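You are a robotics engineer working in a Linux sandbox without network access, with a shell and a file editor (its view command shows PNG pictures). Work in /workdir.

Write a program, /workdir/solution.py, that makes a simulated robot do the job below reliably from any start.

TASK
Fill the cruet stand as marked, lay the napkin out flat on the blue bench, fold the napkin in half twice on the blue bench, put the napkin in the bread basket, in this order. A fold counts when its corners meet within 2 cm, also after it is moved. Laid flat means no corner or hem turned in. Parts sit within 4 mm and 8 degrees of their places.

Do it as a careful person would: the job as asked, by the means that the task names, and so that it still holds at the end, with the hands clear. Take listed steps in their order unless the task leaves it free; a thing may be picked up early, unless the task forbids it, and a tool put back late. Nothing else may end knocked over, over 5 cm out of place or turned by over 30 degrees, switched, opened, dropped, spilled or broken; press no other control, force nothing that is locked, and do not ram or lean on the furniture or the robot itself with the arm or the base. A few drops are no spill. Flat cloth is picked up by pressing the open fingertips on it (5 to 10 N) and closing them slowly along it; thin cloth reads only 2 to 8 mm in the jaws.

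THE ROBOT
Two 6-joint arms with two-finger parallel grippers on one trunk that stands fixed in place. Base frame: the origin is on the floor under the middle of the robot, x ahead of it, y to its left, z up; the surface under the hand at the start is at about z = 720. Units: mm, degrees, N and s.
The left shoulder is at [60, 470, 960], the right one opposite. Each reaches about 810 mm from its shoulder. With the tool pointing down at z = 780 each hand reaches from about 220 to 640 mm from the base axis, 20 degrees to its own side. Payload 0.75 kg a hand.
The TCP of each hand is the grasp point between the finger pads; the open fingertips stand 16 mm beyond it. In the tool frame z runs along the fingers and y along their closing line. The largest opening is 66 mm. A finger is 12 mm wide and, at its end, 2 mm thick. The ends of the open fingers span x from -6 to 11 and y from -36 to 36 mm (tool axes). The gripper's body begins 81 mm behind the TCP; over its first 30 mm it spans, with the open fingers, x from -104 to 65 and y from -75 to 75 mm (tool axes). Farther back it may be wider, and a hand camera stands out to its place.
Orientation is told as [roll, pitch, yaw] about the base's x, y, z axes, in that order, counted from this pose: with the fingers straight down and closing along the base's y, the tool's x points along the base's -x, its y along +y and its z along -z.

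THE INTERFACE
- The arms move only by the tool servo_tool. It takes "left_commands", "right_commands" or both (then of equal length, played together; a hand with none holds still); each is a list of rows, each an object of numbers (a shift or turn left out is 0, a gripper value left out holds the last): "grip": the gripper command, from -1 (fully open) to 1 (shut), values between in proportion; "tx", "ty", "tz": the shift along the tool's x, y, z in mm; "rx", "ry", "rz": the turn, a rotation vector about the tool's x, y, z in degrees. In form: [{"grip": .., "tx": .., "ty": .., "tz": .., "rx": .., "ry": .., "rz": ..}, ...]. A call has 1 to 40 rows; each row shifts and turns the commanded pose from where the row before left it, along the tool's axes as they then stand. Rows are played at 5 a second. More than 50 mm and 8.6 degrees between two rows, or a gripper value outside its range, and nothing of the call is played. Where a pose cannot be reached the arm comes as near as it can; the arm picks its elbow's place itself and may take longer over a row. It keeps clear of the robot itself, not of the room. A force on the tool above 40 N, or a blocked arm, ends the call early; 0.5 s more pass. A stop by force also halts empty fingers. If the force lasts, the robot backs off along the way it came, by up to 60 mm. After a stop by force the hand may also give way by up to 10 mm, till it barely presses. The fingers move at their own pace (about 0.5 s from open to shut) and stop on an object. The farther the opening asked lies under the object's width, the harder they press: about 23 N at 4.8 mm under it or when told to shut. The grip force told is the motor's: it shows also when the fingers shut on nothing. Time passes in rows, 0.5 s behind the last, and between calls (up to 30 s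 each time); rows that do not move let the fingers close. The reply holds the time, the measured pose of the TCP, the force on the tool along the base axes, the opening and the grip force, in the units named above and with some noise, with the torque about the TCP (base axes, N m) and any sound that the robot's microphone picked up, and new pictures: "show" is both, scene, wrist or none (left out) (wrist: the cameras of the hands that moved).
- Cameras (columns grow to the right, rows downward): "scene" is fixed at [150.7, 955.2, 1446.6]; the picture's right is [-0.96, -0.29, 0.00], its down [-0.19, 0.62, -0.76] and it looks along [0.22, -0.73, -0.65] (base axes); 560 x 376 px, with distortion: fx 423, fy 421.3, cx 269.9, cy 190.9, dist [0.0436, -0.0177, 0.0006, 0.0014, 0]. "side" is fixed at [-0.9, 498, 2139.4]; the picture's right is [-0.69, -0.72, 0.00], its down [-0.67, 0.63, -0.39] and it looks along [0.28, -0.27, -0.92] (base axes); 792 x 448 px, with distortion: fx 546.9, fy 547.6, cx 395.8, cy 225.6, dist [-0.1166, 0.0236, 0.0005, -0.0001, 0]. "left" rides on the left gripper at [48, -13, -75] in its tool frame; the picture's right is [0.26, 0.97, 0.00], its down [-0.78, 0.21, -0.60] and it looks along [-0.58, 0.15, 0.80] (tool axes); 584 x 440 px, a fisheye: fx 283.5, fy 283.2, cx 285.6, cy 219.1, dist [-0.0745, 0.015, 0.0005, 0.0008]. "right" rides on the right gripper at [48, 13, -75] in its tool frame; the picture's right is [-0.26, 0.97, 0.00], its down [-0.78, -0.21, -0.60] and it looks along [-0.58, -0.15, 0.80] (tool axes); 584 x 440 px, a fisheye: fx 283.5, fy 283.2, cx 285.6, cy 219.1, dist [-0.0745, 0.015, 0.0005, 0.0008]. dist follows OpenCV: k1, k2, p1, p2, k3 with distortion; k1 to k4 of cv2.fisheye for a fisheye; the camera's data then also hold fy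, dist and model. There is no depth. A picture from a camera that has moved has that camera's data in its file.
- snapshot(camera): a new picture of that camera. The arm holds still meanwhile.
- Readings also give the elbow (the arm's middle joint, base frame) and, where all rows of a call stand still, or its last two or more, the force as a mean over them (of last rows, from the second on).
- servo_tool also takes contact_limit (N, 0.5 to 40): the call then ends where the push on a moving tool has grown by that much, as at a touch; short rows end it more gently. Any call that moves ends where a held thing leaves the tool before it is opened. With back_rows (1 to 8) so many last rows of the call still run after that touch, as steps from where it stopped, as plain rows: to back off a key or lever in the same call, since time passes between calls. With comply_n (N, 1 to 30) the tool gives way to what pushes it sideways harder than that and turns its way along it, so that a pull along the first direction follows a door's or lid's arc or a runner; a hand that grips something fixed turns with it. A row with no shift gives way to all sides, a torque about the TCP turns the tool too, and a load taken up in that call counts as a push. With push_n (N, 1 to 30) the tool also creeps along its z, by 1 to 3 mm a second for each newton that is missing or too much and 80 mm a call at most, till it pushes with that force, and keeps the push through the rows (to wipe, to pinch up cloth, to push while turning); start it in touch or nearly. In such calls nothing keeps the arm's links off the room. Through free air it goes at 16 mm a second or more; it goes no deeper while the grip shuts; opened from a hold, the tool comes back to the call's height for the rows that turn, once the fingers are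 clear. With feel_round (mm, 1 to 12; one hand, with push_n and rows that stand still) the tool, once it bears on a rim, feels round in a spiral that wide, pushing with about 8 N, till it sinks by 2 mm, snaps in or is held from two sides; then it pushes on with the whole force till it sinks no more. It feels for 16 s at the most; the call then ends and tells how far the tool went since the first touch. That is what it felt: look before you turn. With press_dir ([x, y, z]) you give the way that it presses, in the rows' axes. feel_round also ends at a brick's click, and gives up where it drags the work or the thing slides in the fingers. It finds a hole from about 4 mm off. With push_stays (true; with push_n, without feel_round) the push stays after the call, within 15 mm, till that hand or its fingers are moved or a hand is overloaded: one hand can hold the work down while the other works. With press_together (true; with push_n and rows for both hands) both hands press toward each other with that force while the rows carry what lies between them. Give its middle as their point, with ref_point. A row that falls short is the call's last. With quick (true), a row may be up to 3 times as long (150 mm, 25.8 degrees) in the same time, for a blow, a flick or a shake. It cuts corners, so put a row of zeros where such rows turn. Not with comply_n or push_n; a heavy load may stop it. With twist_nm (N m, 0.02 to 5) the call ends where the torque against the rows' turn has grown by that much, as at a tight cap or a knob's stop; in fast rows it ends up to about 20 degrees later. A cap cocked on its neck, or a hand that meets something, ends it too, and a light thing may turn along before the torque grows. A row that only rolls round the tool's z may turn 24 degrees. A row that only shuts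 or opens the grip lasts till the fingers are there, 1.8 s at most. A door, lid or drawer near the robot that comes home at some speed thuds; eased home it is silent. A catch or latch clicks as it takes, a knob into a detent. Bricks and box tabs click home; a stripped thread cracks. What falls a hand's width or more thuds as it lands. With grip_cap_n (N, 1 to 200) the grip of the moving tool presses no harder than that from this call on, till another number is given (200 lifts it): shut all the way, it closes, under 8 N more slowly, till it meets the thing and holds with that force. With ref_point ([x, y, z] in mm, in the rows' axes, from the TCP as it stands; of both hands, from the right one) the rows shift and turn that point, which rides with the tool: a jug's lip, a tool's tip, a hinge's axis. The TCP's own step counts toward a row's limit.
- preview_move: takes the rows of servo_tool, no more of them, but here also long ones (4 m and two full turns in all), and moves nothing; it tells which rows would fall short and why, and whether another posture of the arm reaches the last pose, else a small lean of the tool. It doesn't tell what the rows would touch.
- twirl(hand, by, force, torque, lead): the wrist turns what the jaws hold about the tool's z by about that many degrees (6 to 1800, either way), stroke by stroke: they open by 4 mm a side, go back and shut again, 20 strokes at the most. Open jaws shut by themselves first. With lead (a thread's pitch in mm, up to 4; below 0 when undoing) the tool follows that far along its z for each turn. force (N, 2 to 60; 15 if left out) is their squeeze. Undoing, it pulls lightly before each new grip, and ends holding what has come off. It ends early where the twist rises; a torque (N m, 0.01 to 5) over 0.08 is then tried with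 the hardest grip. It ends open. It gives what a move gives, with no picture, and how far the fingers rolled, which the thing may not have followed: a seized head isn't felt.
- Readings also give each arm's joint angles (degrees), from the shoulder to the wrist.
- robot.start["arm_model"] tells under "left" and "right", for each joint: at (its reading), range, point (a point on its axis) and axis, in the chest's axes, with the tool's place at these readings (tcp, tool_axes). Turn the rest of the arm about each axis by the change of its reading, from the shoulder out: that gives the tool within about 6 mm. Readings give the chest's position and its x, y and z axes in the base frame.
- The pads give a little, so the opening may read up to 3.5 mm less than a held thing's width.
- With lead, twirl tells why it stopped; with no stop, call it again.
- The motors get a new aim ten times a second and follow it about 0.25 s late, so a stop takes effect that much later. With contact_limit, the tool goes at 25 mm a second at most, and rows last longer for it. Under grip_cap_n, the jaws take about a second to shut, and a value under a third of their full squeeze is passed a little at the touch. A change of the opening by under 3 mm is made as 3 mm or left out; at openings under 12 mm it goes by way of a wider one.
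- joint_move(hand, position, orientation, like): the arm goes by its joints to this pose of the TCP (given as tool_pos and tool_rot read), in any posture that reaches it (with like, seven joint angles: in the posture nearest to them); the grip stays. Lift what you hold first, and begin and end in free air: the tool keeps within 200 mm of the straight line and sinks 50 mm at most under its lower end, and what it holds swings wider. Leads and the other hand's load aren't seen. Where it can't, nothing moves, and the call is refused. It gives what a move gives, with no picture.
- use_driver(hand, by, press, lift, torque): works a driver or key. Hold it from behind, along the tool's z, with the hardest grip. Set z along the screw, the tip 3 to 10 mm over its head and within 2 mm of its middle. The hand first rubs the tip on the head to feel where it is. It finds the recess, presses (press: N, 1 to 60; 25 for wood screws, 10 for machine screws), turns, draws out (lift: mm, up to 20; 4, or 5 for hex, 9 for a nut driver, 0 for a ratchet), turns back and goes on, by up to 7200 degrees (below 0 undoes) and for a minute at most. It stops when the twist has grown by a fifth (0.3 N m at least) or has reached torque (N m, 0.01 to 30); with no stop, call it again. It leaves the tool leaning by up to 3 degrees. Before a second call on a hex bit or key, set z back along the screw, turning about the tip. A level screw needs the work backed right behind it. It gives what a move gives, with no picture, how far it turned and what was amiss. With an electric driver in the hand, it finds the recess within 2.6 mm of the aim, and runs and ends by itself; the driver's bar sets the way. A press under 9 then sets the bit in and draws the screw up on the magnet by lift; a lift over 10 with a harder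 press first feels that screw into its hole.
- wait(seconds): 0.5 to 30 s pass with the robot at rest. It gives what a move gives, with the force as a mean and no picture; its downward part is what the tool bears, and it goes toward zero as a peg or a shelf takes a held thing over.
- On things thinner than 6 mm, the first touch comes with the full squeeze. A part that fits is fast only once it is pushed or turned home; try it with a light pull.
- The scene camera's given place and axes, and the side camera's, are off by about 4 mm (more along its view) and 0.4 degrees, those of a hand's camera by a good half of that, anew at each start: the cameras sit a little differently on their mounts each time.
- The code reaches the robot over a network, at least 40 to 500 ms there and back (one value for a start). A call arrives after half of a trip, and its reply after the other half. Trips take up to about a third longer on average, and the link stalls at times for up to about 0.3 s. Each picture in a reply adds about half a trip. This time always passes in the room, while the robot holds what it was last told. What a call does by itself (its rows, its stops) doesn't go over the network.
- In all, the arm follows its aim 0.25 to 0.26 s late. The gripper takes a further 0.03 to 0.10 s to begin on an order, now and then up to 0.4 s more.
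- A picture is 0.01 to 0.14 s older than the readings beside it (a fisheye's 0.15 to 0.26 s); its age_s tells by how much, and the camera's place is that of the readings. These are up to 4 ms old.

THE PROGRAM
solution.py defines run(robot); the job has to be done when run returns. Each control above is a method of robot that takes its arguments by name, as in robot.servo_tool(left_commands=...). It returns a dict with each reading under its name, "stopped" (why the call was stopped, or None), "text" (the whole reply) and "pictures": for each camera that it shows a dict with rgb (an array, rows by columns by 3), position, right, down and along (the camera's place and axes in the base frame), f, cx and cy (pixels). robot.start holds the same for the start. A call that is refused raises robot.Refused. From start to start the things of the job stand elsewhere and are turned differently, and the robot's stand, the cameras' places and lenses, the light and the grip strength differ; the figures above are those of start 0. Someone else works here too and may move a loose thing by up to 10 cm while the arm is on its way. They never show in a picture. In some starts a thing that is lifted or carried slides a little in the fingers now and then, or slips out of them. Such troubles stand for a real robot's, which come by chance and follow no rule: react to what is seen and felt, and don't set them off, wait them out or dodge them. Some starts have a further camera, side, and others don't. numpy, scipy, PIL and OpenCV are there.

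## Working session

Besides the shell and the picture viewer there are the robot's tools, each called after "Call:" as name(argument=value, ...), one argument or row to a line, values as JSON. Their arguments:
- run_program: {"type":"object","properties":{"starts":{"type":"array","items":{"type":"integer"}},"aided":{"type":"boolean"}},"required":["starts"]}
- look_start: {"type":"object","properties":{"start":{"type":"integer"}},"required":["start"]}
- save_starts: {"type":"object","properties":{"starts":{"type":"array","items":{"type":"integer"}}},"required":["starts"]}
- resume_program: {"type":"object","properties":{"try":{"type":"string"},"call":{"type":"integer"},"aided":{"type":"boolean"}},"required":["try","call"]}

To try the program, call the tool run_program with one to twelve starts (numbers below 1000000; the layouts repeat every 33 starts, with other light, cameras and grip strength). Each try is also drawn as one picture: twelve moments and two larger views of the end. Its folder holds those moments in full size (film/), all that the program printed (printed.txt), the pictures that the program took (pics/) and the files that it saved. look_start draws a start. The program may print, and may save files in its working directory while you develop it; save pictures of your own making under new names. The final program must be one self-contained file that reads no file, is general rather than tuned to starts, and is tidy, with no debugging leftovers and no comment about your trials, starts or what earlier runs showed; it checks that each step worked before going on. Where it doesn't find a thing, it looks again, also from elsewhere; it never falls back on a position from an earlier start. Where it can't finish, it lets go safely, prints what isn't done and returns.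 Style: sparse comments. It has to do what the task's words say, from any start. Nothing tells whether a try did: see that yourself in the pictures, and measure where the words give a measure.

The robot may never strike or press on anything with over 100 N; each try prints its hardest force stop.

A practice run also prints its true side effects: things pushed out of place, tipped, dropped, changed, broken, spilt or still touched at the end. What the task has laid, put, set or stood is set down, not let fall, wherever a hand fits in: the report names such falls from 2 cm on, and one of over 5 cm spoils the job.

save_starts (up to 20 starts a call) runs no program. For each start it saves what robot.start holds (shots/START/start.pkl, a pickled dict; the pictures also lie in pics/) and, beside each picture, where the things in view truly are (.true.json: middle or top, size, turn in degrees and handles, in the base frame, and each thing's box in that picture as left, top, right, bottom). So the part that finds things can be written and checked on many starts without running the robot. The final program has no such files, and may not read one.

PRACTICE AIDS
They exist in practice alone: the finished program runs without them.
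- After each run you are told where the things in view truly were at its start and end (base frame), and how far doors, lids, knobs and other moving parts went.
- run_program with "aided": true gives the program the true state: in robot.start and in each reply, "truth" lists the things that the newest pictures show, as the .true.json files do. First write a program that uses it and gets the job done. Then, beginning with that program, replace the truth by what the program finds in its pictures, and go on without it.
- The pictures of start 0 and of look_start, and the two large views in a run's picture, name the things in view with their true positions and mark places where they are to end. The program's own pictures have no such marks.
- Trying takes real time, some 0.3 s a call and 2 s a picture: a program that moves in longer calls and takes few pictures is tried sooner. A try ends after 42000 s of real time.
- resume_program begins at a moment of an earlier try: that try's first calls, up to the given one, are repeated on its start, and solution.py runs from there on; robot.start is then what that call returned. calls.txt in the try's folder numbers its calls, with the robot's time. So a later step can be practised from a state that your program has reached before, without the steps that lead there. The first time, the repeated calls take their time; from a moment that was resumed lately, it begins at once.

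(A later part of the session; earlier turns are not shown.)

View /workdir/dev/o.png

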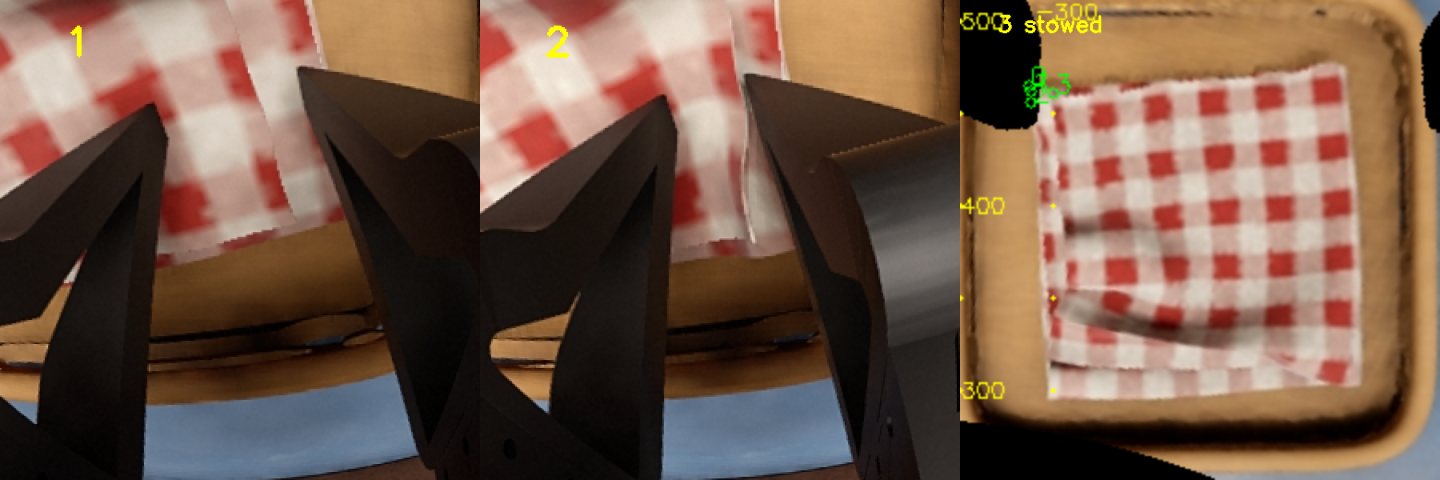

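```bash
cd /workdir/dev; wc -l parts/*.py; cat x_s.py; cat parts/75_scoop.py
```

```text
   398 parts/10_base.py
   253 parts/20_stand.py
   172 parts/30_room.py
   242 parts/40_things.py
   160 parts/50_survey.py
    86 parts/52_mover.py
   468 parts/55_fill.py
   221 parts/60_napkin.py
   480 parts/70_cloth.py
   275 parts/75_scoop.py
   104 parts/80_job.py
  2859 total
from x_w import *
def go(robot,slope=36,deep=26,high=75):
    D=Dev(robot); g,S,H,K,J=D.g,D.S,D.H,D.K,D.J; arm=g.right; room=D.room
    label=D.label; N=H.see('fold2')
    if label!='turned':
        _,a,b,_=N.upright; inward=heading(a-b)-90; S.park(g.left)
        hold=min((h for _,h in H.holds(arm,N.middle,inward-45,66,tilts=2)),key=lambda h:abs(h.yaw-45)-abs(h.pitch))
        spin=wrap(room.basket[2]+90-inward); to=np.array([room.basket[0],-15])
        H.approach({arm:hold.pose(hold.point,20)},66); g.settle([arm],2,2)
        p0=hold.pose(hold.point,2); off=H.touch_down({arm:p0},6)[arm]-p0
        route=[hold.pose(hold.point+f*(to-hold.point),2,f*spin,hold.pitch*(1-f))+off for f in np.linspace(0,1,7)[1:]]
        print([round(arm.posture(p)[1]) for p in route])
        g.move({arm:route},40,pressing=True); H.lift_off([arm]); D.say('turned')
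        N=H.see('fold2'); D.ck('turned')
    _,_,a,b=N.upright; inward=heading(a-b)%360-90; mid=(a+b)/2; way=toward(inward)
    S.go(g.left,aimed(g.left,np.array([580,260,900.]),np.array([390,-80,740.]),0),66)
    shot=watcher(D)
    Q=lambda inside,h,w=GAPE:sloped(arm,at_height(mid+inside*way,720+h),inward,slope,0,w)
    print([(round(arm.posture(p)[1]),round(room.clearance(arm,p,40))) for p in (Q(-14,150),Q(-14,0),Q(deep,0),Q(deep,14,0))])
    g.travel({arm:[Q(-14,200),Q(-14,20),Q(-14,5)]},150,{arm:grip_for(GAPE)}); g.settle([arm],1.5,3)
    g.move({arm:[Q(-14,-4)]},20,pressing=True); f=Scoop(arm,a,b-a,N.middle).height(); print('floor',f)
    for i,h in ((-14,3),(-12,1),(-6,.5),(0,.5),(6,.5),(12,.5),(18,1),(deep,3)): g.move({arm:[Q(i,f+h)]},40,pressing=True)
    shot('under',r=90)
    g.move({arm:[Q(deep+6,24)]},40)
    ws=np.r_[np.linspace(GAPE,0,8)[1:],0]; g.play({arm:[Q(deep+6,24,w) for w in ws]},{arm:[grip_for(w) for w in ws]}); print('width',arm.width); shot('shut',r=90)
    if arm.width<.6: return
    s=tip_of(arm.pose())[:2]; bk=room.basket; ahead=toward(bk[2]-90); spin=wrap(bk[2]+90-inward)
    rim=bk[:2]-125*ahead; end=bk[:2]+58*ahead
    P=lambda xy,h,f,sl,w=0:sloped(arm,at_height(np.array(xy,float),720+h),inward+f*spin,sl,0,w)
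    route=[P(s,45,0,38),P(s-10*way,65,1,42),P(rim-35*ahead,high,1,45),P(rim+25*ahead,high+5,1,45),P(rim+70*ahead,high,1,45),P(rim+110*ahead,60,1,45),P(rim+160*ahead,40,1,48),P(end,24,1,58)]
    print([(round(arm.posture(p)[1]),round(room.clearance(arm,p,4))) for p in route])
    for r0,r1,tag in ((0,3,'over'),(3,5,'rim'),(5,6,'half'),(6,8,'laid')):
        g.travel({arm:route[r0:r1]},70)
        if 0: g.travel({g.left:[aimed(g.left,np.array([560,180,950.]),np.array([400,-280,760.]),0)]})
        print('width',arm.width,tip_of(arm.pose())); D.say(tag)
    g.play({arm:[P(end,22,1,62,w) for w in (6,12,18,18)]},{arm:[grip_for(w) for w in (6,12,18,18)]})
    g.travel({arm:[P(end+14*ahead,28,1,72,18),P(end+24*ahead,45,1,72,18),P(end+24*ahead,100,1,72,18)]},50); shot('off')
    S.park(g.left); N=K.see_stowed(); print(N.is_square(),room.in_basket(N.outline))
    c=N.upright[0]+[-35,-45]; H.stroke({arm:[c,c+[0,10]]},3); N=K.see_stowed()


# ---------------------------------------------------------------- taking several layers by their faces

SLOPE, SKEW, FLIP = 38.0, 18.0, 158.0
GAPE = 40.0
DEEP, FROM_END = 24.0, 32.0
HELD, DEEPER = 22.0, 38.0
ENTRY = [(1, -6, 0.5), (2, 0, 0.5), (3, 6, 0.5), (3, 12, 0.5), (4, 18, 1), (6, DEEP, 4)]  # toward the corner, inward, up
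LIFTED, LANDED = (55, DEEP, 68), (29, 19, 10)


def sloped(arm, tip, way, slope, flip=0, width=0):
    """The pose that slopes down along a heading, rolled about its axis, with its lower fingertip at a point."""
    yaw = way + 90 * arm.side
    axes = tool_axes([arm.side * (slope - 90), 0, yaw]) @ about_z(-arm.side * flip)
    return tipped(tip + width / 2 * axes[:, 1] * np.sign(axes[2, 1]), axes, yaw + arm.side * flip)


class Scoop:
    """An edge that a hand takes from outside; along leads from a corner along it."""

    def __init__(self, arm, corner, along, middle, roll=0):
        self.arm, self.corner, self.along, self.roll = arm, corner, unit(along), roll
        across = toward(heading(along) + 90)
        self.inward = across * np.sign(across @ (middle - corner))
        self.way = heading(self.inward - np.tan(np.radians(SKEW)) * self.along)

    def point(self, along, inside, height):
        return at_height(self.corner + along * self.along + inside * self.inward, BENCH_Z + height)

    def pose(self, along, inside, height, width=0, flip=0, slope=SLOPE):
        return sloped(self.arm, self.point(along, inside, height), self.way, slope, self.roll + flip, width)

    def biting(self, along, inside, height):
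        return sloped(self.arm, self.point(along, inside, height), heading(self.inward), 54, -90)

    def peeling(self, back, height, slope=SLOPE, hanging=48):
        """The pose that holds the corner over a point of the diagonal; high up, the cloth hangs flat from it."""
        diagonal = unit(self.along + self.inward)
        low = self.pose(0, 0, 0, slope=slope)
        high = sloped(self.arm, UP, heading(self.inward - self.along), hanging, -90)
        first, last = tool_axes(low[3:]), tool_axes(high[3:])
        axes = turn(np.clip((height - 16) / 80, 0, 1) * turn_of(last @ first.T)) @ first
        return tipped(self.point(HELD, DEEPER, height) + np.r_[back * diagonal, 0], axes, low[5] - 30 * self.arm.side)

    def hem(self, view, places):
        """How high the cloth's lower edge appears at places along this side."""
        heights = np.arange(-14, 26, 0.5)
        points = self.point(0, 2, 0) + places[:, None, None] * np.r_[self.along, 0] + heights[:, None] * UP
        rgb = sample(smooth(view, 0.8), view.project(points))
        warm = hues(rgb)[1]
        middle = (np.median(warm[:, :6]) + np.percentile(warm[:, -12:][warm[:, -12:] > np.median(warm[:, :6]) + 0.06], 15)) / 2
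        cloth = rgb[..., 0] - rgb[..., 2] > middle * (rgb[..., 0] + rgb[..., 2]) + 6
        cloth = ndimage.binary_opening(cloth, np.ones((1, 3)))
        return np.where(cloth.any(1), heights[cloth.argmax(1)], np.nan)

    def tunnel(self, view, nominal):
        """The place along this side where a finger finds the most room under the cloth, and that room."""
        places = np.arange(nominal - 55, nominal + 56.0)
        edge = self.hem(view, places)
        known = np.flatnonzero(~np.isnan(edge))
        if len(known) < 60:
            return nominal, 0
        first = known[0] + np.argmin(edge[known[0]:known[0] + 12]) if known[0] or edge[0] > 15 else 0
        edge = ndimage.median_filter(np.interp(places, places[known], edge[known]), 3)[first:]
        rise = edge - ndimage.grey_opening(edge, 61, mode="nearest")
        room = ndimage.minimum_filter1d(rise, 11, mode="constant")
        best = np.argmax(room - 0.08 * np.abs(places[first:] - nominal))
        return places[first + best], room[best]

    def height(self):
        pose = self.arm.pose()
        return tip_of(pose)[2] - self.arm.width / 2 * abs(tool_axes(pose[3:])[2, 1]) - BENCH_Z


class Folder:
    def __init__(self, hands):
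        self.hands, self.rig, self.survey, self.room = hands, hands.rig, hands.survey, hands.room

    def together(self, scoops, route, speed, width=None, **options):
        grips = None if width is None else {scoop.arm: grip_for(width) for scoop in scoops}
        if self.rig.move({scoop.arm: route(scoop) for scoop in scoops}, speed, grips, **options):
            raise Mishap("the napkin could not be carried")

    def jaws(self, scoops, pose, first, last):
        """Opens or shuts the jaws while the lower finger stays."""
        widths = np.r_[np.linspace(first, last, int(abs(last - first) / 7) + 2)[1:], last]
        self.rig.play({scoop.arm: [pose(scoop, width) for width in widths] for scoop in scoops},
                      {scoop.arm: [grip_for(width) for width in widths] for scoop in scoops})

    def hump(self, scoop, first, last, force):
        """Raises a hump near the corner by friction; returns where a finger can get under all layers, or None."""
        rig, arm, along = self.rig, scoop.arm, 14 + first / 2
        nominal = along + 6
        self.together([scoop], lambda s: [s.biting(along, -17, 207) + [20, 0, 0, 0, 0, 0]], 220, first)
        for _ in range(2):
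            self.together([scoop], lambda s: [s.biting(along, 0, 60), s.biting(along, 23, 45)], 160, first)
            self.together([scoop], lambda s: [s.biting(along, 23, 19)], 90)
            self.hands.bite({arm: scoop.biting(along, 23, 7)}, {arm: scoop.along}, last, force)
            self.debug("bitten")
            self.together([scoop], lambda s: [raised(arm.goal, 3)], 40)
            rig.set_grip({arm: grip_for(last + 22)}, 4)
            self.together([scoop], lambda s: [raised(arm.goal, 35)], 120)
            self.together([scoop], lambda s: [s.biting(nominal, -25, 40), s.biting(nominal, -25, 16)], 120, 66)
            view = rig.look(arm)
            place, room = scoop.tunnel(view, nominal)
            self.debug("tunnel", [scoop])  # dev
            print("tunnel", place, room, scoop.hem(view, np.arange(nominal - 36, nominal + 37, 6.0)))  # dev
            self.together([scoop], lambda s: [s.biting(nominal, -25, 60)], 120, GAPE)
            if room > 4 and abs(place - nominal) < 20:
                return place
        return None

    def feel_bench(self, scoops, along):
        """Sets the lower fingers down beside the cloth; returns the heights at which they touch."""
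        self.together(scoops, lambda s: [s.pose(along, -14, 65, 0, -45, 46), s.pose(along, -14, 20, GAPE),
                                         s.pose(along, -14, 5, GAPE)], 120, GAPE)
        self.rig.settle([scoop.arm for scoop in scoops], 1.5, 3)
        self.together(scoops, lambda s: [s.pose(along, -14, -4, GAPE)], 20, pressing=True)
        return {scoop: scoop.height() for scoop in scoops}

    def slide_in(self, floors, places, steps):
        """Leads the lower fingers under the cloth, just clear of the bench."""
        for back, inside, height in [(0, -14, 3), (0, -12, 1)] + steps:
            self.together(floors, lambda s: [s.pose(places[s] - back, inside, floors[s] + height, GAPE)], 40, pressing=True)

    def clamp(self, scoops, along, inside=DEEP):
        self.together(scoops, lambda s: [s.pose(along, inside, 16, GAPE)], 50)
        self.rig.settle([scoop.arm for scoop in scoops], 2, 2)
        self.jaws(scoops, lambda s, width: s.pose(along, inside, 16, width), GAPE, 0)
        print("clamp", [scoop.arm.width for scoop in scoops])  # dev

    def take_end(self, creased, open_):
        """Clamps both corners of the strip's end, one under its crease and one through a hump."""
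        scoops, nominal = [creased, open_], 46
        self.together([creased], lambda s: [s.pose(nominal, -60, 200, 0, -45, 46)], 220, GAPE)
        place = self.hump(open_, 46, 18, 12)
        if place is None:
            return False
        floors = self.feel_bench(scoops, nominal)
        self.slide_in(floors, {creased: FROM_END + 8, open_: place}, ENTRY)
        self.clamp(scoops, FROM_END)
        self.debug("clamped", scoops)  # dev
        return True

    def pin(self, point, beside):
        """Holds the cloth down under the left hand's open fingertips."""
        arm, hands = self.rig.left, self.hands
        for _, hold in hands.holds(arm, point, heading(point - arm.shoulder[:2]) + 90, 50, (0, 20, -20), 9):
            pose = hold.pose(point, 4)
            if min(between_hands(self.rig.arms, (pose, other), 50) for other in beside) > 25:
                print("pin", hold.yaw, hold.pitch)  # dev
                hands.approach({arm: pose}, 50)
                hands.touch_down({arm: pose}, 8)
                return
        raise Mishap("the napkin could not be held down")

    def take_stack(self, scoop):
        """Gets a finger under all four layers through a hump, slides it to the loose corners and clamps them."""
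        place = self.hump(scoop, 66, 23, 16)
        if place is None:
            return False
        floors = self.feel_bench([scoop], place)
        self.pin(scoop.point(112, 60, 0)[:2], [scoop.pose(place, inside, 5, GAPE) for inside in (-14, DEEPER)])
        self.slide_in(floors, {scoop: place}, ENTRY + [(14, DEEPER, 7)])
        self.debug("under", [scoop])  # dev
        self.jaws([scoop], lambda s, width: s.pose(place - 14, DEEPER, 10, width), GAPE, 7)
        self.debug("narrow")  # dev
        self.together([scoop], lambda s: [s.pose(HELD, DEEPER, 10, 7)], 30)
        self.rig.settle([scoop.arm], 2, 2)
        self.debug("slid", [scoop])  # dev
        self.jaws([scoop], lambda s, width: s.pose(HELD, DEEPER, 10, width), 7, 0)
        print("clamp", scoop.arm.width, tip_of(scoop.arm.pose()))  # dev
        self.debug("clamped", [scoop])  # dev
        self.hands.lift_off([self.rig.left])
        self.survey.park(self.rig.left)
        return True

    def give_back(self, scoops, grasp, inside):
        """Lays lifted corners down where they were."""
        self.together(scoops, lambda s: [s.pose(grasp + 4, inside, 22), s.pose(grasp - 2, inside, 9)], 60)
        self.jaws(scoops, lambda s, width: s.pose(grasp - 2, inside, 9, width), 0, 20)
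        self.together(scoops, lambda s: [s.pose(grasp - 2, -14, 9, 20), s.pose(grasp, -25, 70, 20)], 60)

    def withdraw(self, scoops, flip=0):
        self.together(scoops, lambda s: [s.pose(along, -40, 200, 16, flip * share) for along, share
                                         in zip(range(70, 151, 20), np.linspace(1, 0, 5))], 200)

    def left_behind(self, scoop):
        """How much cloth still lies under a lifted corner."""
        view = self.rig.look(scoop.arm)
        points = [scoop.point(along, inside, 2) for along in range(12, 41, 2) for inside in range(10, 37, 2)]
        return np.mean(hues(sample(smooth(view, 1), view.project(points)))[1] > 0)

    def arc(self, start, end, share):
        """A pose on the way of a corner that is turned over onto another."""
        ahead, high = (1 - np.cos(np.pi * share)) / 2, np.sin(np.pi * share)
        first, last = start.point(FROM_END, DEEP, 16), end.point(*LANDED)
        return sloped(start.arm, first + ahead * (last - first) + 95 * high * UP,
                      start.way + share * wrap(end.way - start.way), SLOPE + 5 * share - 15 * high, FLIP * share)

    def fold_over(self, napkin):
        """Turns the near end of the strip over onto its far end; tells whether it got hold of both layers."""
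        rig = self.rig
        far_left, near_left, near_right, far_right = napkin.upright
        sides = (rig.left, near_left, far_left), (rig.right, near_right, far_right)
        ends = {Scoop(arm, near, far - near, napkin.middle): Scoop(arm, far, near - far, napkin.middle)
                for arm, near, far in sides}
        if not self.take_end(*ends):
            self.withdraw(ends)
            return False
        self.together(ends, lambda s: [s.pose(*LIFTED)], 70)
        under = [self.left_behind(scoop) for scoop in ends]
        print("under", under)
        self.debug("lifted", ends)  # dev
        if max(under) > 0.5 or min(arm.width for arm in rig.arms) < 0.6:
            self.give_back(ends, FROM_END, DEEP)
            self.withdraw(ends)
            return False
        shares = np.linspace(0, 1, 13)
        self.together(ends, lambda s: [self.arc(s, ends[s], share) for share in shares[3:-1]], 110)
        self.together(ends, lambda s: [self.arc(s, ends[s], 1)], 60)
        rig.settle(rig.arms, 2, 3)
        self.debug("laid")  # dev
        scoops = list(ends.values())
        over = lambda s, inside, height, width: s.pose(LANDED[0], inside, height, width, FLIP, SLOPE + 5)
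        self.jaws(scoops, lambda s, width: over(s, *LANDED[1:], width), 0, 16)
        self.together(scoops, lambda s: [over(s, -12, 10, 16), over(s, -25, 70, 16)], 60)
        self.withdraw(scoops, FLIP)
        return True

    def stow(self, napkin):
        """Carries the napkin by its loose corners, which lie far and right, and lays it out in the basket."""
        rig, arm, basket = self.rig, self.rig.right, self.room.basket
        _, _, near, corner = napkin.upright
        scoop = Scoop(arm, corner, near - corner, napkin.middle)
        if not self.take_stack(scoop):
            self.withdraw([scoop])
            return False
        lift = [scoop.peeling(*step) for step in ((12, 45), (35, 80), (85, 130), (140, 185), (165, 250))]
        self.together([scoop], lambda s: lift[:2], 70)
        under = self.left_behind(scoop)
        print("layers", arm.width, under)  # dev
        self.debug("lifted", [scoop])  # dev
        if under > 0.3 or arm.width < 0.6:
            self.together([scoop], lambda s: lift[:1], 70)
            self.give_back([scoop], HELD, DEEPER)
            self.withdraw([scoop])
            return False
        self.together([scoop], lambda s: lift[2:], 100)
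        self.debug("up")  # dev
        target = Scoop(arm, basket[:2] + about_z(basket[2])[:2, :2] @ [80, -90], toward(basket[2] + 180), basket[:2])
        lay = [target.peeling(*step, 58, 40) for step in ((212, 250), (212, 210), (178, 182), (85, 100), (40, 62), (12, 34), (0, 14))]
        self.together([scoop], lambda s: lay[:1], 130)
        rig.wait(1)
        self.debug("over")  # dev
        self.together([scoop], lambda s: lay[1:4], 80)
        self.debug("half")  # dev
        self.together([scoop], lambda s: lay[4:], 60)
        self.debug("laid")  # dev
        print("layers", arm.width)  # dev
        at = lambda inside, height, width: target.pose(HELD, inside, height, width, slope=58)
        self.jaws([scoop], lambda s, width: at(DEEPER, 14, width), 0, 14)
        self.together([scoop], lambda s: [at(8, 26, 14), at(-6, 50, 14), at(-6, 110, 14)], 50)
        return True

    def see_stowed(self):
        arm, basket = self.rig.right, self.room.basket
        views = [self.survey.see(arm, viewpoint(arm, at_height(basket, BASKET_FLOOR), basket[2], 5, 330))]
        napkin = Napkin(views, self.room, BASKET_FLOOR + 6)
        if napkin.area < 0.08 * SIDE ** 2:
            return self.hands.see()
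        self.hands.debug("stowed", napkin)
        return napkin
```

```bash
cd /workdir/dev; cat parts/70_cloth.py parts/80_job.py
```

```text
# ---------------------------------------------------------------- handling the napkin

BITE = 45.0
INSET = 15.5
HANG = 285.0
HEM = 15.0
BACK, DRAG = 16.0, 24.0
FLIP_SPIN = 45.0


class Hold:
    """A pinch at a point; its fingers close along a heading, which leads into the cloth."""

    def __init__(self, arm, point, inward, yaw, pitch, width=BITE):
        self.arm, self.point, self.inward = arm, np.asarray(point, float), inward
        self.yaw, self.pitch, self.width = yaw, pitch, width
        self.spin, self.last_pitch = 0, pitch
        self.shut = self.point + width / 2 * toward(inward)

    def pose(self, xy, height=0, spin=0, pitch=None):
        yaw = self.yaw + spin
        axes = tool_axes([0, self.pitch if pitch is None else pitch, yaw])
        return tipped(at_height(xy, TOUCH_Z + height), axes, yaw)

    def carried(self, xy, height, spin=0, pitch=None):
        return leaned(self.arm, self.pose(xy, height, spin, pitch))


class Hands:
    def __init__(self, rig, survey):
        self.rig, self.survey, self.room = rig, survey, survey.room
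        self.width, self.chance = BITE, np.random.default_rng(0)

    def look(self, target):
        arms = self.rig.arms
        self.rig.travel({arm: [within_reach(arm, raised(arm.goal, max(0, 930 - arm.goal[2])), 3),
                               self.survey.overview(arm, target)] for arm in arms}, 220, {arm: -1 for arm in arms})
        return [self.rig.look(arm) for arm in arms]

    def see(self, tag="look"):
        for target in ([430.0, 0], [400.0, -150], [400.0, 150]):
            napkin = Napkin(self.look(np.array(target)), self.room)
            if napkin.area > 0.08 * SIDE ** 2:
                self.debug(tag, napkin)
                return napkin
        raise Unfinished("the napkin was not found")

    def level_pitches(self, arm, xy, yaw, width):
        """The tilts at which both fingertips can be set on a point, the least first."""
        for pitch in sorted(range(-48, 49, 6), key=abs):
            pose = tipped(at_height(xy, TOUCH_Z), tool_axes([0, pitch, yaw]), yaw)
            if in_reach(arm, pose, 4) and self.room.clearance(arm, pose, width) > 5:
                yield pitch

    def holds(self, arm, point, inward, width=BITE, leeway=(0,), tilts=1):
        """Possible pinches at a point, with their costs, the cheapest first."""
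        radial, found = heading(point - arm.shoulder[:2]), []
        for off, flip in itertools.product(leeway, (0, 180)):
            yaw = radial + wrap(inward + off - 90 + flip - radial)
            for pitch in itertools.islice(self.level_pitches(arm, point, yaw, width), tilts):
                cost = abs(off) + 0.7 * abs(pitch) + 0.1 * abs(yaw - radial)
                found.append((cost, Hold(arm, point, inward + off, yaw, pitch, width)))
        return sorted(found, key=lambda entry: entry[0])

    def pairs(self, options):
        """Pinches for both hands that leave each other room."""
        for pair in sorted(itertools.product(*options), key=lambda pair: pair[0][0] + pair[1][0]):
            holds = [hold for _, hold in pair]
            if between_hands(self.rig.arms, [hold.pose(hold.point) for hold in holds], holds[0].width) > 30:
                yield holds

    def touch_down(self, poses, force=7):
        """Lowers the fingertips till both bear on what is under them; returns the goals that keep them so."""
        pushes = {arm: arm.give(-(force[arm] if isinstance(force, dict) else force) * UP) for arm in poses}
        goals = {arm: pose + pushes[arm] for arm, pose in poses.items()}
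        for _ in range(6):
            self.rig.move({arm: [goal] for arm, goal in goals.items()}, 40, pressing=True)
            done = True
            for arm, pose in poses.items():
                now = arm.pose()
                held, roll = now[2] - goals[arm][2], pose[3] - now[3]
                if held < -0.6 * pushes[arm][2]:
                    goals[arm][2], done = now[2] + pushes[arm][2], False
                if abs(roll) > 0.2:
                    goals[arm][3], done = goals[arm][3] + roll, False
            if done:
                break
        return goals

    def work_jaws(self, goals, inward, width, draw=0):
        """Shuts or opens the jaws on the bench; the finger that lies toward inward stands still, or draws back."""
        travel = max(abs(width - arm.width) for arm in goals)
        done = np.r_[np.linspace(0, 1, int(travel / 4.5) + 2)[1:], 1, 1]
        paths, grips = {}, {}
        for arm, goal in goals.items():
            closing = tool_axes(goal[3:])[:, 1]
            shift = closing * np.sign(closing[:2] @ inward[arm]) * ((arm.width - width) / 2 - draw)
            paths[arm] = goal + done[:, None] * np.r_[shift, 0, 0, 0]
            grips[arm] = arm.grip + done * (grip_for(width) - arm.grip)
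        self.rig.play(paths, grips, pressing=True)

    def unload(self, arms):
        self.rig.play({arm: [raised(arm.pose(), rise) for rise in (-2, 1, 1, 1, 3)] for arm in arms}, pressing=True)

    def lift_off(self, arms):
        self.unload(arms)
        self.rig.travel({arm: [within_reach(arm, raised(arm.pose(), 70), 3)] for arm in arms})

    def approach(self, poses, width):
        rig = self.rig
        rig.travel({arm: [within_reach(arm, raised(pose, 180) + [0, 40 * arm.side, 0, 0, 0, 0], 4), raised(pose, 60)]
                    for arm, pose in poses.items()}, 220, {arm: grip_for(width) for arm in poses})
        rig.travel({arm: [raised(pose, 12)] for arm, pose in poses.items()}, 90)

    def bite(self, poses, inward, width, force=7):
        """Presses the open fingertips on the cloth and gathers it between them."""
        self.rig.settle(list(poses), 1.5, 3)
        goals = self.touch_down(poses, force)
        self.work_jaws(goals, inward, width)
        self.unload(poses)

    def pinch(self, poses, inward, width):
        self.approach(poses, width)
        self.bite(poses, inward, 0)
        print("pinch", [(arm.width, tip_of(arm.pose()).round(1)) for arm in poses])

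    def fits(self, holds, route, width=4):
        arms = [hold.arm for hold in holds]
        return all(all(in_reach(arm, pose, 3) and self.room.clearance(arm, pose, width) > 4 for arm, pose in zip(arms, poses))
                   and (len(arms) == 1 or between_hands(arms, poses, width) > 22) for poses in route)

    def carry(self, holds, route, speed=150, **options):
        stopped = self.rig.move({hold.arm: poses for hold, poses in zip(holds, zip(*route))}, speed, **options)
        if stopped or min(hold.arm.width for hold in holds) < 0.6:
            print("lost", stopped, [hold.arm.width for hold in holds])
            raise Mishap("the napkin could not be carried")

    def put_down(self):
        """Lowers whatever cloth is still held to the bench and lets go."""
        rig = self.rig
        holding = [arm for arm in rig.arms if arm.grip > 0 and arm.width > 0.6]
        for arm in rig.arms:
            if arm not in holding:
                self.survey.go(arm, self.survey.parking(arm), 66)
        routes = {}
        for arm in holding:
            tip = tip_of(arm.pose())
            xy = tip[:2] if len(holding) == 2 else np.array([400, 110 * arm.side])
            routes[arm] = [leaning(arm, at_height(np.maximum(xy, (290, -999)), z), arm.goal[5])
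                           for z in (tip[2], TOUCH_Z + 25)]
        if routes:
            rig.move(routes, 120)
            rig.set_grip({arm: grip_for(40) for arm in holding})
            rig.travel({arm: [within_reach(arm, raised(arm.pose(), 70), 3)] for arm in holding})

    def bar(self, holds, middle, span, height, across=90, share=1):
        """Poses for both hands with their fingertips on a level line, by that share turned for laying."""
        return [hold.carried(np.asarray(middle) + hold.arm.side * span / 2 * toward(across), height, share * hold.spin,
                             hold.pitch + share * (hold.last_pitch - hold.pitch)) for hold in holds]

    def lay_route(self, holds, span, way, flip):
        """From hanging to lying; it drags the hem a little where it first touches."""
        bar = lambda x, height: self.bar(holds, [x, 0], span, height)
        lasts = range(int(min(590, self.room.ledge[0] - 75)), 500, -15) if way > 0 else range(285, 340, 10)
        for last in lasts:
            pitches = [next(self.level_pitches(hold.arm, [last, hold.arm.side * span / 2], hold.yaw + hold.spin, 25), None)
                       for hold in holds]
            if None in pitches:
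                continue
            for hold, pitch in zip(holds, pitches):
                hold.last_pitch = pitch
            for first in range(215, 260, 15) if way > 0 else range(int(min(660, self.room.ledge[0] - 25)), 540, -15):
                route = [bar(first, HANG + 15), bar(first + way * 70, HANG - 28), bar(last - way * (DRAG + 10 * flip), 30)]
                if self.fits(holds, route):
                    return route
        return None

    def land(self, holds, poses, way=0):
        """Sets the pinched tips down moving backward, so that they trail outward, and unrolls the pinch."""
        rig = self.rig
        inward = {hold.arm: toward(hold.inward + hold.spin) for hold in holds}
        back = lambda hold, pose, by, height: hold.pose(tip_of(pose)[:2] + by * inward[hold.arm], height, hold.spin,
                                                        hold.last_pitch)
        rig.settle(list(inward), 3, 2)
        self.carry(holds, [[back(hold, pose, by, height) for hold, pose in zip(holds, poses)]
                           for by, height in ((2, 18), (BACK, 3))], 40, pressing=True)
        goals = self.touch_down({hold.arm: back(hold, pose, BACK, 0) for hold, pose in zip(holds, poses)}, 4)
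        self.debug("landed")
        self.work_jaws(goals, inward, min(holds[0].width + 4, 66), BACK)
        if way:
            rig.move({arm: [arm.goal + [way * (DRAG + 3), 0, 0, 0, 0, 0]] for arm in inward}, 50, pressing=True)
        self.lift_off(inward)

    def take(self, holds):
        floor = lambda point: (BASKET_FLOOR - BENCH_Z) * self.room.in_basket(point)
        self.pinch({hold.arm: hold.pose(hold.point, floor(hold.point)) for hold in holds},
                   {hold.arm: toward(hold.inward) for hold in holds}, holds[0].width)

    def corner_holds(self, arm, corner, count=6):
        point = corner.tip + (INSET + self.width / 2) * toward(corner.inward)
        return self.holds(arm, point, corner.inward, self.width, (0, 15, -15, 30, -30, 45, -45))[:count]

    def plan_spread(self, corners, body, flip):
        arms = self.rig.arms
        way = 1 if wrap(heading(body - corners[1].tip) - heading(corners[0].tip - corners[1].tip)) > 0 else -1
        for holds in itertools.islice(self.pairs(list(map(self.corner_holds, arms, corners))), 8):
            for hold, corner in zip(holds, corners):
                hold.spin = wrap(90 + 90 * way + hold.arm.side * way * (FLIP_SPIN if flip else 45) - corner.inward)
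            if not self.lay_route(holds, 250, -way if flip else way, flip):
                continue
            line, middle = holds[0].shut - holds[1].shut, (holds[0].shut + holds[1].shut) / 2
            route = [self.bar(holds, middle + f * ([420, 0] - middle), norm(line) - 6 * f, 60 + 280 * f,
                              heading(line) + f * wrap(90 - heading(line)), f) for f in np.linspace(0, 1, 5)]
            if self.fits(holds, route):
                return holds, route, -way if flip else way, flip
        return None

    def stretch(self, holds, span):
        arms = self.rig.arms
        for want in np.arange(span + 6, 345, 12):
            self.carry(holds, [self.bar(holds, [420, 0], want, 340)], 60, pressing=True)
            span = norm(tip_of(arms[0].pose()) - tip_of(arms[1].pose()))
            if want - span > 5:
                break
        print("span", span.round(), [arm.width for arm in arms])
        return span - 2

    def spread(self, holds, route, way, flip):
        """Lifts the napkin by two tips, draws it taut between them and lays it out."""
        self.take(holds)
        self.carry(holds, route[:1], 90)
        self.carry(holds, route[1:])
        span = self.stretch(holds, norm(holds[0].shut - holds[1].shut))
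        lay = self.lay_route(holds, span, way, flip)
        if lay is None:
            raise Mishap("the napkin could not be carried")
        self.carry(holds, [[raised(pose, 30) for pose in lay[0]], lay[0]])
        self.rig.settle(self.rig.arms, 4, 2)
        self.debug("start")
        self.carry(holds, lay[1:], 120)
        self.debug("laid")
        self.land(holds, lay[-1], 0 if flip else way)

    def plan_trail(self, corner, twist):
        options = sorted((entry for arm in self.rig.arms for entry in self.corner_holds(arm, corner)), key=lambda entry: entry[0])
        for _, hold in options:
            side = hold.arm.side
            first = np.array([290.0, -150 * side])
            for last in np.array([[570, 220], [570, 180], [570, 140], [520, 140]]) * [1, side]:
                hold.spin = wrap(heading(first - last) - hold.inward + twist)
                hold.last_pitch = next(self.level_pitches(hold.arm, last, hold.yaw + hold.spin, 50), None)
                if hold.last_pitch is None:
                    continue
                above = np.array([400.0, 0])
                route = [[hold.carried(hold.shut, 60)], [hold.carried(hold.shut + 0.5 * (above - hold.shut), 300)],
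                         [hold.carried(above, 450, hold.spin / 2, 0)], [hold.carried(first, 440, hold.spin, 0)],
                         [hold.carried(first + 0.2 * (last - first), 340, hold.spin, 0)],
                         [hold.carried(last, 30, hold.spin, hold.last_pitch)]]
                if self.fits([hold], route):
                    return [hold], route
        return None

    def trail(self, holds, route):
        """Lifts the napkin by one tip till it hangs, and draws it out across the bench."""
        self.survey.park(self.rig.other(holds[0].arm))
        self.take(holds)
        self.carry(holds, route[:1], 90)
        self.carry(holds, route[1:4])
        self.debug("start")
        self.carry(holds, route[4:], 130)
        self.land(holds, route[-1])

    def open_out(self, napkin, last, flip=False, twist=0, daring=0):
        """Lays the napkin out anew, by corners far from the last points.

        With flip its other face comes up; with a twist it is laid on its edge, so that a fold falls open.
        """
        def worth(corner):
            trailing = min([norm(corner.tip - point) for point in last], default=0) > 200
            usual = np.clip(corner.trueness, 0, 0.8) + 0.3 * (corner.opening < 105) + 0.3 * trailing
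            return (1 - corner.opening / 100 if twist else usual) + daring * self.chance.random()

        worths = {corner: worth(corner) for corner in napkin.corners}
        corners = sorted(worths, key=worths.get, reverse=True)
        pairs = [(a, b) for a, b in itertools.permutations(corners[:6], 2) if 150 < norm(a.tip - b.tip) < 350]
< truncated lines 288-289 >
....tip - pair[1].tip) - 90)) / 600)
        for pair in pairs if not twist and (last or napkin.area > 0.4 * SIDE ** 2) else ():
            plan = self.plan_spread(pair, napkin.middle, flip)
            if plan:
                print("spread", [(c.tip.round().tolist(), round(float(c.trueness), 2)) for c in pair], plan[2], "FLIP" * flip, self.width)  # dev
                self.spread(*plan)
                return [tip_of(arm.goal)[:2] for arm in self.rig.arms]
        for corner, turned in itertools.product(corners, (twist, -twist) if twist else (0,)):
            plan = self.plan_trail(corner, turned)
            if plan:
                print("trail", corner.tip.round(), round(corner.trueness, 2), plan[0][0].arm.name, turned, self.width)  # dev
                self.trail(*plan)
                return [tip_of(plan[0][0].arm.goal)[:2]]
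        raise Unfinished("the napkin lies where it cannot be picked up")

    def touches(self, arm, points, beside=None):
        """Ways to lead the shut fingertips through points on the bench, the most upright first."""
        radial, found = heading(np.mean(points, 0) - arm.shoulder[:2]), []
        leans = [np.zeros(3)] + [np.r_[tilt * toward(radial + 90 + way), 0]
                                 for tilt in (10, 20, 30, 40) for way in range(0, 360, 45)]
        for yaw in radial + np.array([0, 45, -45, 90, -90, 135, -135]):
            route, cost = [], 0.1 * abs(yaw - radial)
            for xy in points:
                for lean in leans:
                    pose = tipped(at_height(xy, TOUCH_Z), turn(lean) @ tool_axes([0, 0, yaw]), yaw)
                    if in_reach(arm, pose, 4) and self.room.clearance(arm, pose, 4) > 5 and (
                            beside is None or between_hands((arm, self.rig.other(arm)), (pose, beside), 4) > 15):
                        route.append(pose)
                        cost += norm(lean) / len(points)
                        break
            if len(route) == len(points):
                found.append((cost, np.array(route)))
        return sorted(found, key=lambda entry: entry[0])

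    def bear_down(self, poses, forces):
        """Sets shut fingertips on the bench; returns by how much each goal lies off its pose."""
        rig = self.rig
        rig.travel({arm: [within_reach(arm, raised(pose, 130) + [0, 40 * arm.side, 0, 0, 0, 0], 4), raised(pose, 14)]
                    for arm, pose in poses.items()},
                   200, {arm: 1 for arm in poses})
        rig.settle(list(poses), 3, 2)
        goals = self.touch_down(poses, forces)
        return {arm: goals[arm] - pose for arm, pose in poses.items()}

    def stroke(self, tracks, force=4):
        """Draws the cloth along the bench under shut fingertips, through each hand's points."""
        rig = self.rig
        options = {arm: self.touches(arm, points) for arm, points in tracks.items()}
        if not all(options.values()):
            return False
        routes = {arm: found[0][1] for arm, found in options.items()}
        offsets = self.bear_down({arm: route[0] for arm, route in routes.items()}, force)
        starts = {arm: tip_of(arm.pose()) - tip_of(route[0]) for arm, route in routes.items()}
        rig.move({arm: route[1:] + offsets[arm] for arm, route in routes.items()}, 50, pressing=True)
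        for _ in range(2):
            lags = {arm: (tip_of(route[-1]) + starts[arm] - tip_of(arm.pose()))[:2] for arm, route in routes.items()}
            print("lags", list(lags.values()))
            if max(map(norm, lags.values())) > 2:
                rig.move({arm: [arm.goal + np.r_[np.clip(lags[arm], -5, 5), 0, 0, 0, 0]] for arm in routes}, 50, pressing=True)
        self.lift_off(routes)
        return True

    def free(self, middle, across, length, depth, margin=3):
        """Whether a rectangle of bench is clear; its length runs along across."""
        local = box_surface((-length / 2, length / 2), (-depth / 2, depth / 2), (0, 0), 20)
        points = local @ about_z(across).T + at_height(middle, BENCH_Z + 10)
        return self.room.gap(points).min() > margin and points[:, 0].min() > self.room.front

    def fold_route(self, holds, end, across, ahead, drag):
        """Lifts a ridge till both halves hang, and lays them down behind it."""
        line, middle = holds[0].point - holds[1].point, (holds[0].point + holds[1].point) / 2
        span, hang = norm(line), SIDE / 2 - holds[0].width / 2
        start = end - (hang + drag) * ahead
        if not self.free((start + end) / 2 + 10 * ahead, across, span + 2 * HEM, hang + drag + 20):
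            return None
        for hold in holds:
            hold.spin = across - heading(line)
        bar = lambda at, height, share=1: self.bar(holds, at, span, height, across - (1 - share) * holds[0].spin, share)
        route = [bar(middle, 50, 0), bar(middle, hang + 45, 0)]
        route += [bar(middle + f * (start - middle), hang + 45, f) for f in (0.25, 0.5, 0.75, 1)]
        route += [bar(start, hang + 18), bar(start + (drag + 20) * ahead, hang - 25), bar(end - 10 * ahead, 20), bar(end, 8)]
        route += [bar(end + 25 * ahead, 9), bar(end + 25 * ahead, 70)]
        return route if self.fits(holds, route[::-1][:2], 22) and self.fits(holds, route[::-1][2:]) else None

    def plan_fold(self, points, width, places):
        line = heading(points[0] - points[1])
        options = [self.holds(arm, point, line + 90, width, tilts=9) for arm, point in zip(self.rig.arms, points)]
        pairs, kinds = [], set()
        for holds in self.pairs(options):
            kind = tuple(round(hold.yaw) for hold in holds)
            if kind not in kinds:
                kinds.add(kind)
                pairs.append(holds)
        for place, holds in itertools.product(places, pairs):
            route = self.fold_route(holds, *place)
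            if route:
                print("fold", place, [(round(h.yaw), h.pitch) for h in holds])
                return holds, route
        return None

    def fold(self, holds, route):
        rig, arms = self.rig, self.rig.arms
        self.pinch({hold.arm: hold.pose(hold.point) for hold in holds}, {arm: np.zeros(2) for arm in arms}, holds[0].width)
        self.debug('pinched')
        self.carry(holds, route[:2], 80)
        print([arm.width for arm in arms])
        self.carry(holds, route[2:7], 120)
        rig.settle(arms, 3, 2)
        self.debug("start")
        self.carry(holds, route[7:10], 90)
        self.debug("laid")
        rig.settle(arms, 2, 2)
        rig.set_grip({arm: grip_for(22) for arm in arms}, 2)
        rig.travel(dict(zip(arms, zip(*route[10:]))), 80)

    def first_places(self):
        places = [(abs(side) + 0.5 * abs(x - 400) + 3 * tilt + 2 * (60 - drag) + 0.3 * abs(side), x, side, tilt, far, drag)
                  for x in range(370, 461, 15) for side in range(-60, 91, 15) for tilt in (5, 15, 25, 35) for far in (1, -1)
                  for drag in (60, 40, 25)]
        for _, x, side, tilt, far, drag in sorted(places):
            across = 90 - far * (90 - tilt)
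            ahead = toward(90 + far * tilt)
            yield np.array([x, side]) + 60 * ahead, across, ahead, drag

    def smooth_out(self, napkin, way):
        """Draws the far hem outward or the near one inward, and its corners apart."""
        far_left, near_left, near_right, far_right = napkin.upright
        ends = np.array([far_left, far_right] if way > 0 else [near_left, near_right])
        along = unit(ends[0] - ends[1])
        out = way * toward(heading(along) - 90)
        starts = ends - 34 * out - 36 * np.array([along, -along])
        travel = min(35, self.room.ledge[0] - 12 - ends[:, 0].max() if way > 0 else starts[:, 0].min() - 266)
        if travel < 12:
            return False
        apart = np.clip(SIDE + 6 - norm(ends[0] - ends[1]), 0, 30) / 2
        print("smooth", way, round(travel), round(apart))
        return self.stroke({arm: [start, start + travel * out + arm.side * apart * along]
                            for arm, start in zip(self.rig.arms, starts)})

    def unfurl(self, tip, inward, blunt):
        """Pins the cloth behind a turned-in tip with one finger and wipes the tip outward with the other."""
        start = tip + (blunt / 2 + 12) * inward
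        options = [entry for arm in self.rig.arms
                   for entry in self.holds(arm, start - 30 * inward, heading(inward), 66, (0, 15, -15), 3)]
        for _, hold in sorted(options, key=lambda entry: entry[0]):
            arm, way = hold.arm, toward(hold.inward)
            axes = turn(3 * np.cross(UP, np.r_[way, 0])) @ tool_axes(hold.pose(start)[3:])
            pose = tipped(at_height(hold.point + 30 * way, TOUCH_Z), axes, hold.yaw)
            if in_reach(arm, pose, 3):
                print("unfurl", tip.round(), round(blunt), arm.name, hold.pitch, round(hold.inward - heading(inward)))
                self.survey.park(self.rig.other(arm))
                self.approach({arm: pose}, 0)
                self.rig.settle([arm], 1.5, 3)
                self.work_jaws(self.touch_down({arm: pose}, 4), {arm: way}, 66)
                self.lift_off([arm])
                return True
        return False

    def flatten(self, napkin):
        last, way, strokes, wiped, areas, misses = [], 1, 0, [], [], 0
        for step in range(60):
            napkin = self.see() if step else napkin
            if napkin.is_flat():
                return napkin
            try:
                fresh = [tuck for tuck in napkin.tucks(26, 85) if all(norm(tuck[0] - point) > 60 for point in wiped)]
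                wiped += [point for point, _, _ in fresh]
                if [tuck for tuck in fresh if self.unfurl(*tuck)]:
                    continue
                if napkin.is_open() and strokes < 3:
                    way = -way if strokes else np.sign(last[0][0] - napkin.middle[0]) if last else 1
                    strokes += 1
                    if self.smooth_out(napkin, way) or self.smooth_out(napkin, way := -way):
                        continue
                under = [point for point, _, _ in napkin.tucks(BLUNT, 62) if napkin.area > 0.93 * SIDE ** 2]
                areas.append(napkin.area / SIDE ** 2)
                stuck = len(areas) > 2 and areas[-1] < min(0.7, areas[-3] + 0.1)
                self.width = (BITE, 66, 56)[misses % 3]
                last = self.open_out(napkin, under or last, bool(under), stuck * self.chance.choice((90, -90)),
                                     0.3 * stuck + 0.3 * (misses // 2))
                strokes, wiped, misses, areas = 0, [], 0, [] if stuck else areas
            except Mishap:
                self.put_down()
                misses, areas = misses + 1, areas[:-1]
        raise Unfinished("the napkin could not be laid flat")

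    def halve(self, napkin, width=66):
        plan = self.plan_fold(napkin.midline(HEM, 14), width, self.first_places())
        if plan is None:
            raise Mishap("the napkin could not be carried")
        self.fold(*plan)
        return self.see("fold1")


# ---------------------------------------------------------------- the job

class Job:
    def __init__(self, robot):
        self.rig = Rig(robot)
        self.survey = Survey(self.rig)
        self.mover = Mover(self.rig, self.survey)
        self.filler = Filler(self.rig, self.survey, self.mover)
        self.hands = Hands(self.rig, self.survey)
        self.folder = Folder(self.hands)

    def fold_twice(self, napkin):
        """Returns the napkin as it then lies, and whether it is folded twice."""
        napkin = self.hands.halve(napkin)
        for _ in range(3):
            if not napkin.is_strip():
                break
            if self.folder.fold_over(napkin):
                napkin = self.hands.see("fold2")
                return napkin, napkin.is_square()
            napkin = self.hands.see("fold1")
        return napkin, False

    def stow(self, napkin):
        """Returns the napkin as it then lies, and whether that is folded in the basket."""
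        self.survey.park(self.rig.left)
        self.survey.see_basket()
        for _ in range(3):
            if self.folder.stow(napkin):
                napkin = self.folder.see_stowed()
                return napkin, napkin.is_square() and self.survey.room.in_basket(napkin.outline)
            napkin = self.hands.see("fold2")
            if not napkin.is_square():
                break
        return napkin, False

    def do_napkin(self):
        napkin = self.hands.see()
        for _ in range(6):
            try:
                napkin, done = self.fold_twice(self.hands.flatten(napkin))
                if done:
                    napkin, done = self.stow(napkin)
                if done:
                    return
            except Mishap as mishap:
                print("mishap", mishap)
                self.hands.put_down()
                napkin = self.hands.see()
        raise Unfinished("the napkin is not folded in the basket")

    def clear_bench(self):
        self.survey.park(self.rig.left)
        self.survey.see_basket()
        self.survey.park(self.rig.right)
        self.survey.find_stand()
        self.mover.make_room()

    def free_hands(self):
        if self.filler.held:
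            self.filler.recover()
        self.hands.put_down()

    def attempt(self, step):
        """Carries out a step, beginning it again after a mishap."""
        for _ in range(3):
            try:
                return step()
            except Mishap as mishap:
                trouble = mishap
                with contextlib.suppress(Mishap):
                    self.free_hands()
        raise Unfinished(trouble)

    def finish(self):
        self.mover.put_back()
        napkin = self.folder.see_stowed()
        self.survey.park(self.rig.right)
        if not (napkin.is_square() and self.survey.room.in_basket(napkin.outline)):
            raise Unfinished("the napkin does not look neatly folded in the basket")

    def give_up(self, troubles):
        for step in (self.free_hands, self.mover.put_back):
            with contextlib.suppress(*troubles):
                step()


def run(robot):
    job = Job(robot)
    steps = {"filling the cruet stand": lambda: job.filler.fill(job.survey.begin()),
             "making room on the bench": job.clear_bench,
             "spreading and folding the napkin and putting it in the basket": job.do_napkin,
             "putting the stand and the basket back": job.finish}
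    troubles = (Unfinished, Mishap, robot.Refused, ValueError, IndexError, cv2.error)
    for index, step in enumerate(steps.values()):
        try:
            job.attempt(step)
        except troubles as trouble:
            job.give_up(troubles)
            print("Stopped: %s. Not done: %s." % (trouble, "; ".join(list(steps)[index:])))  # keep
            return
    print("The cruet stand is filled and the folded napkin is in the bread basket.")  # keep
```

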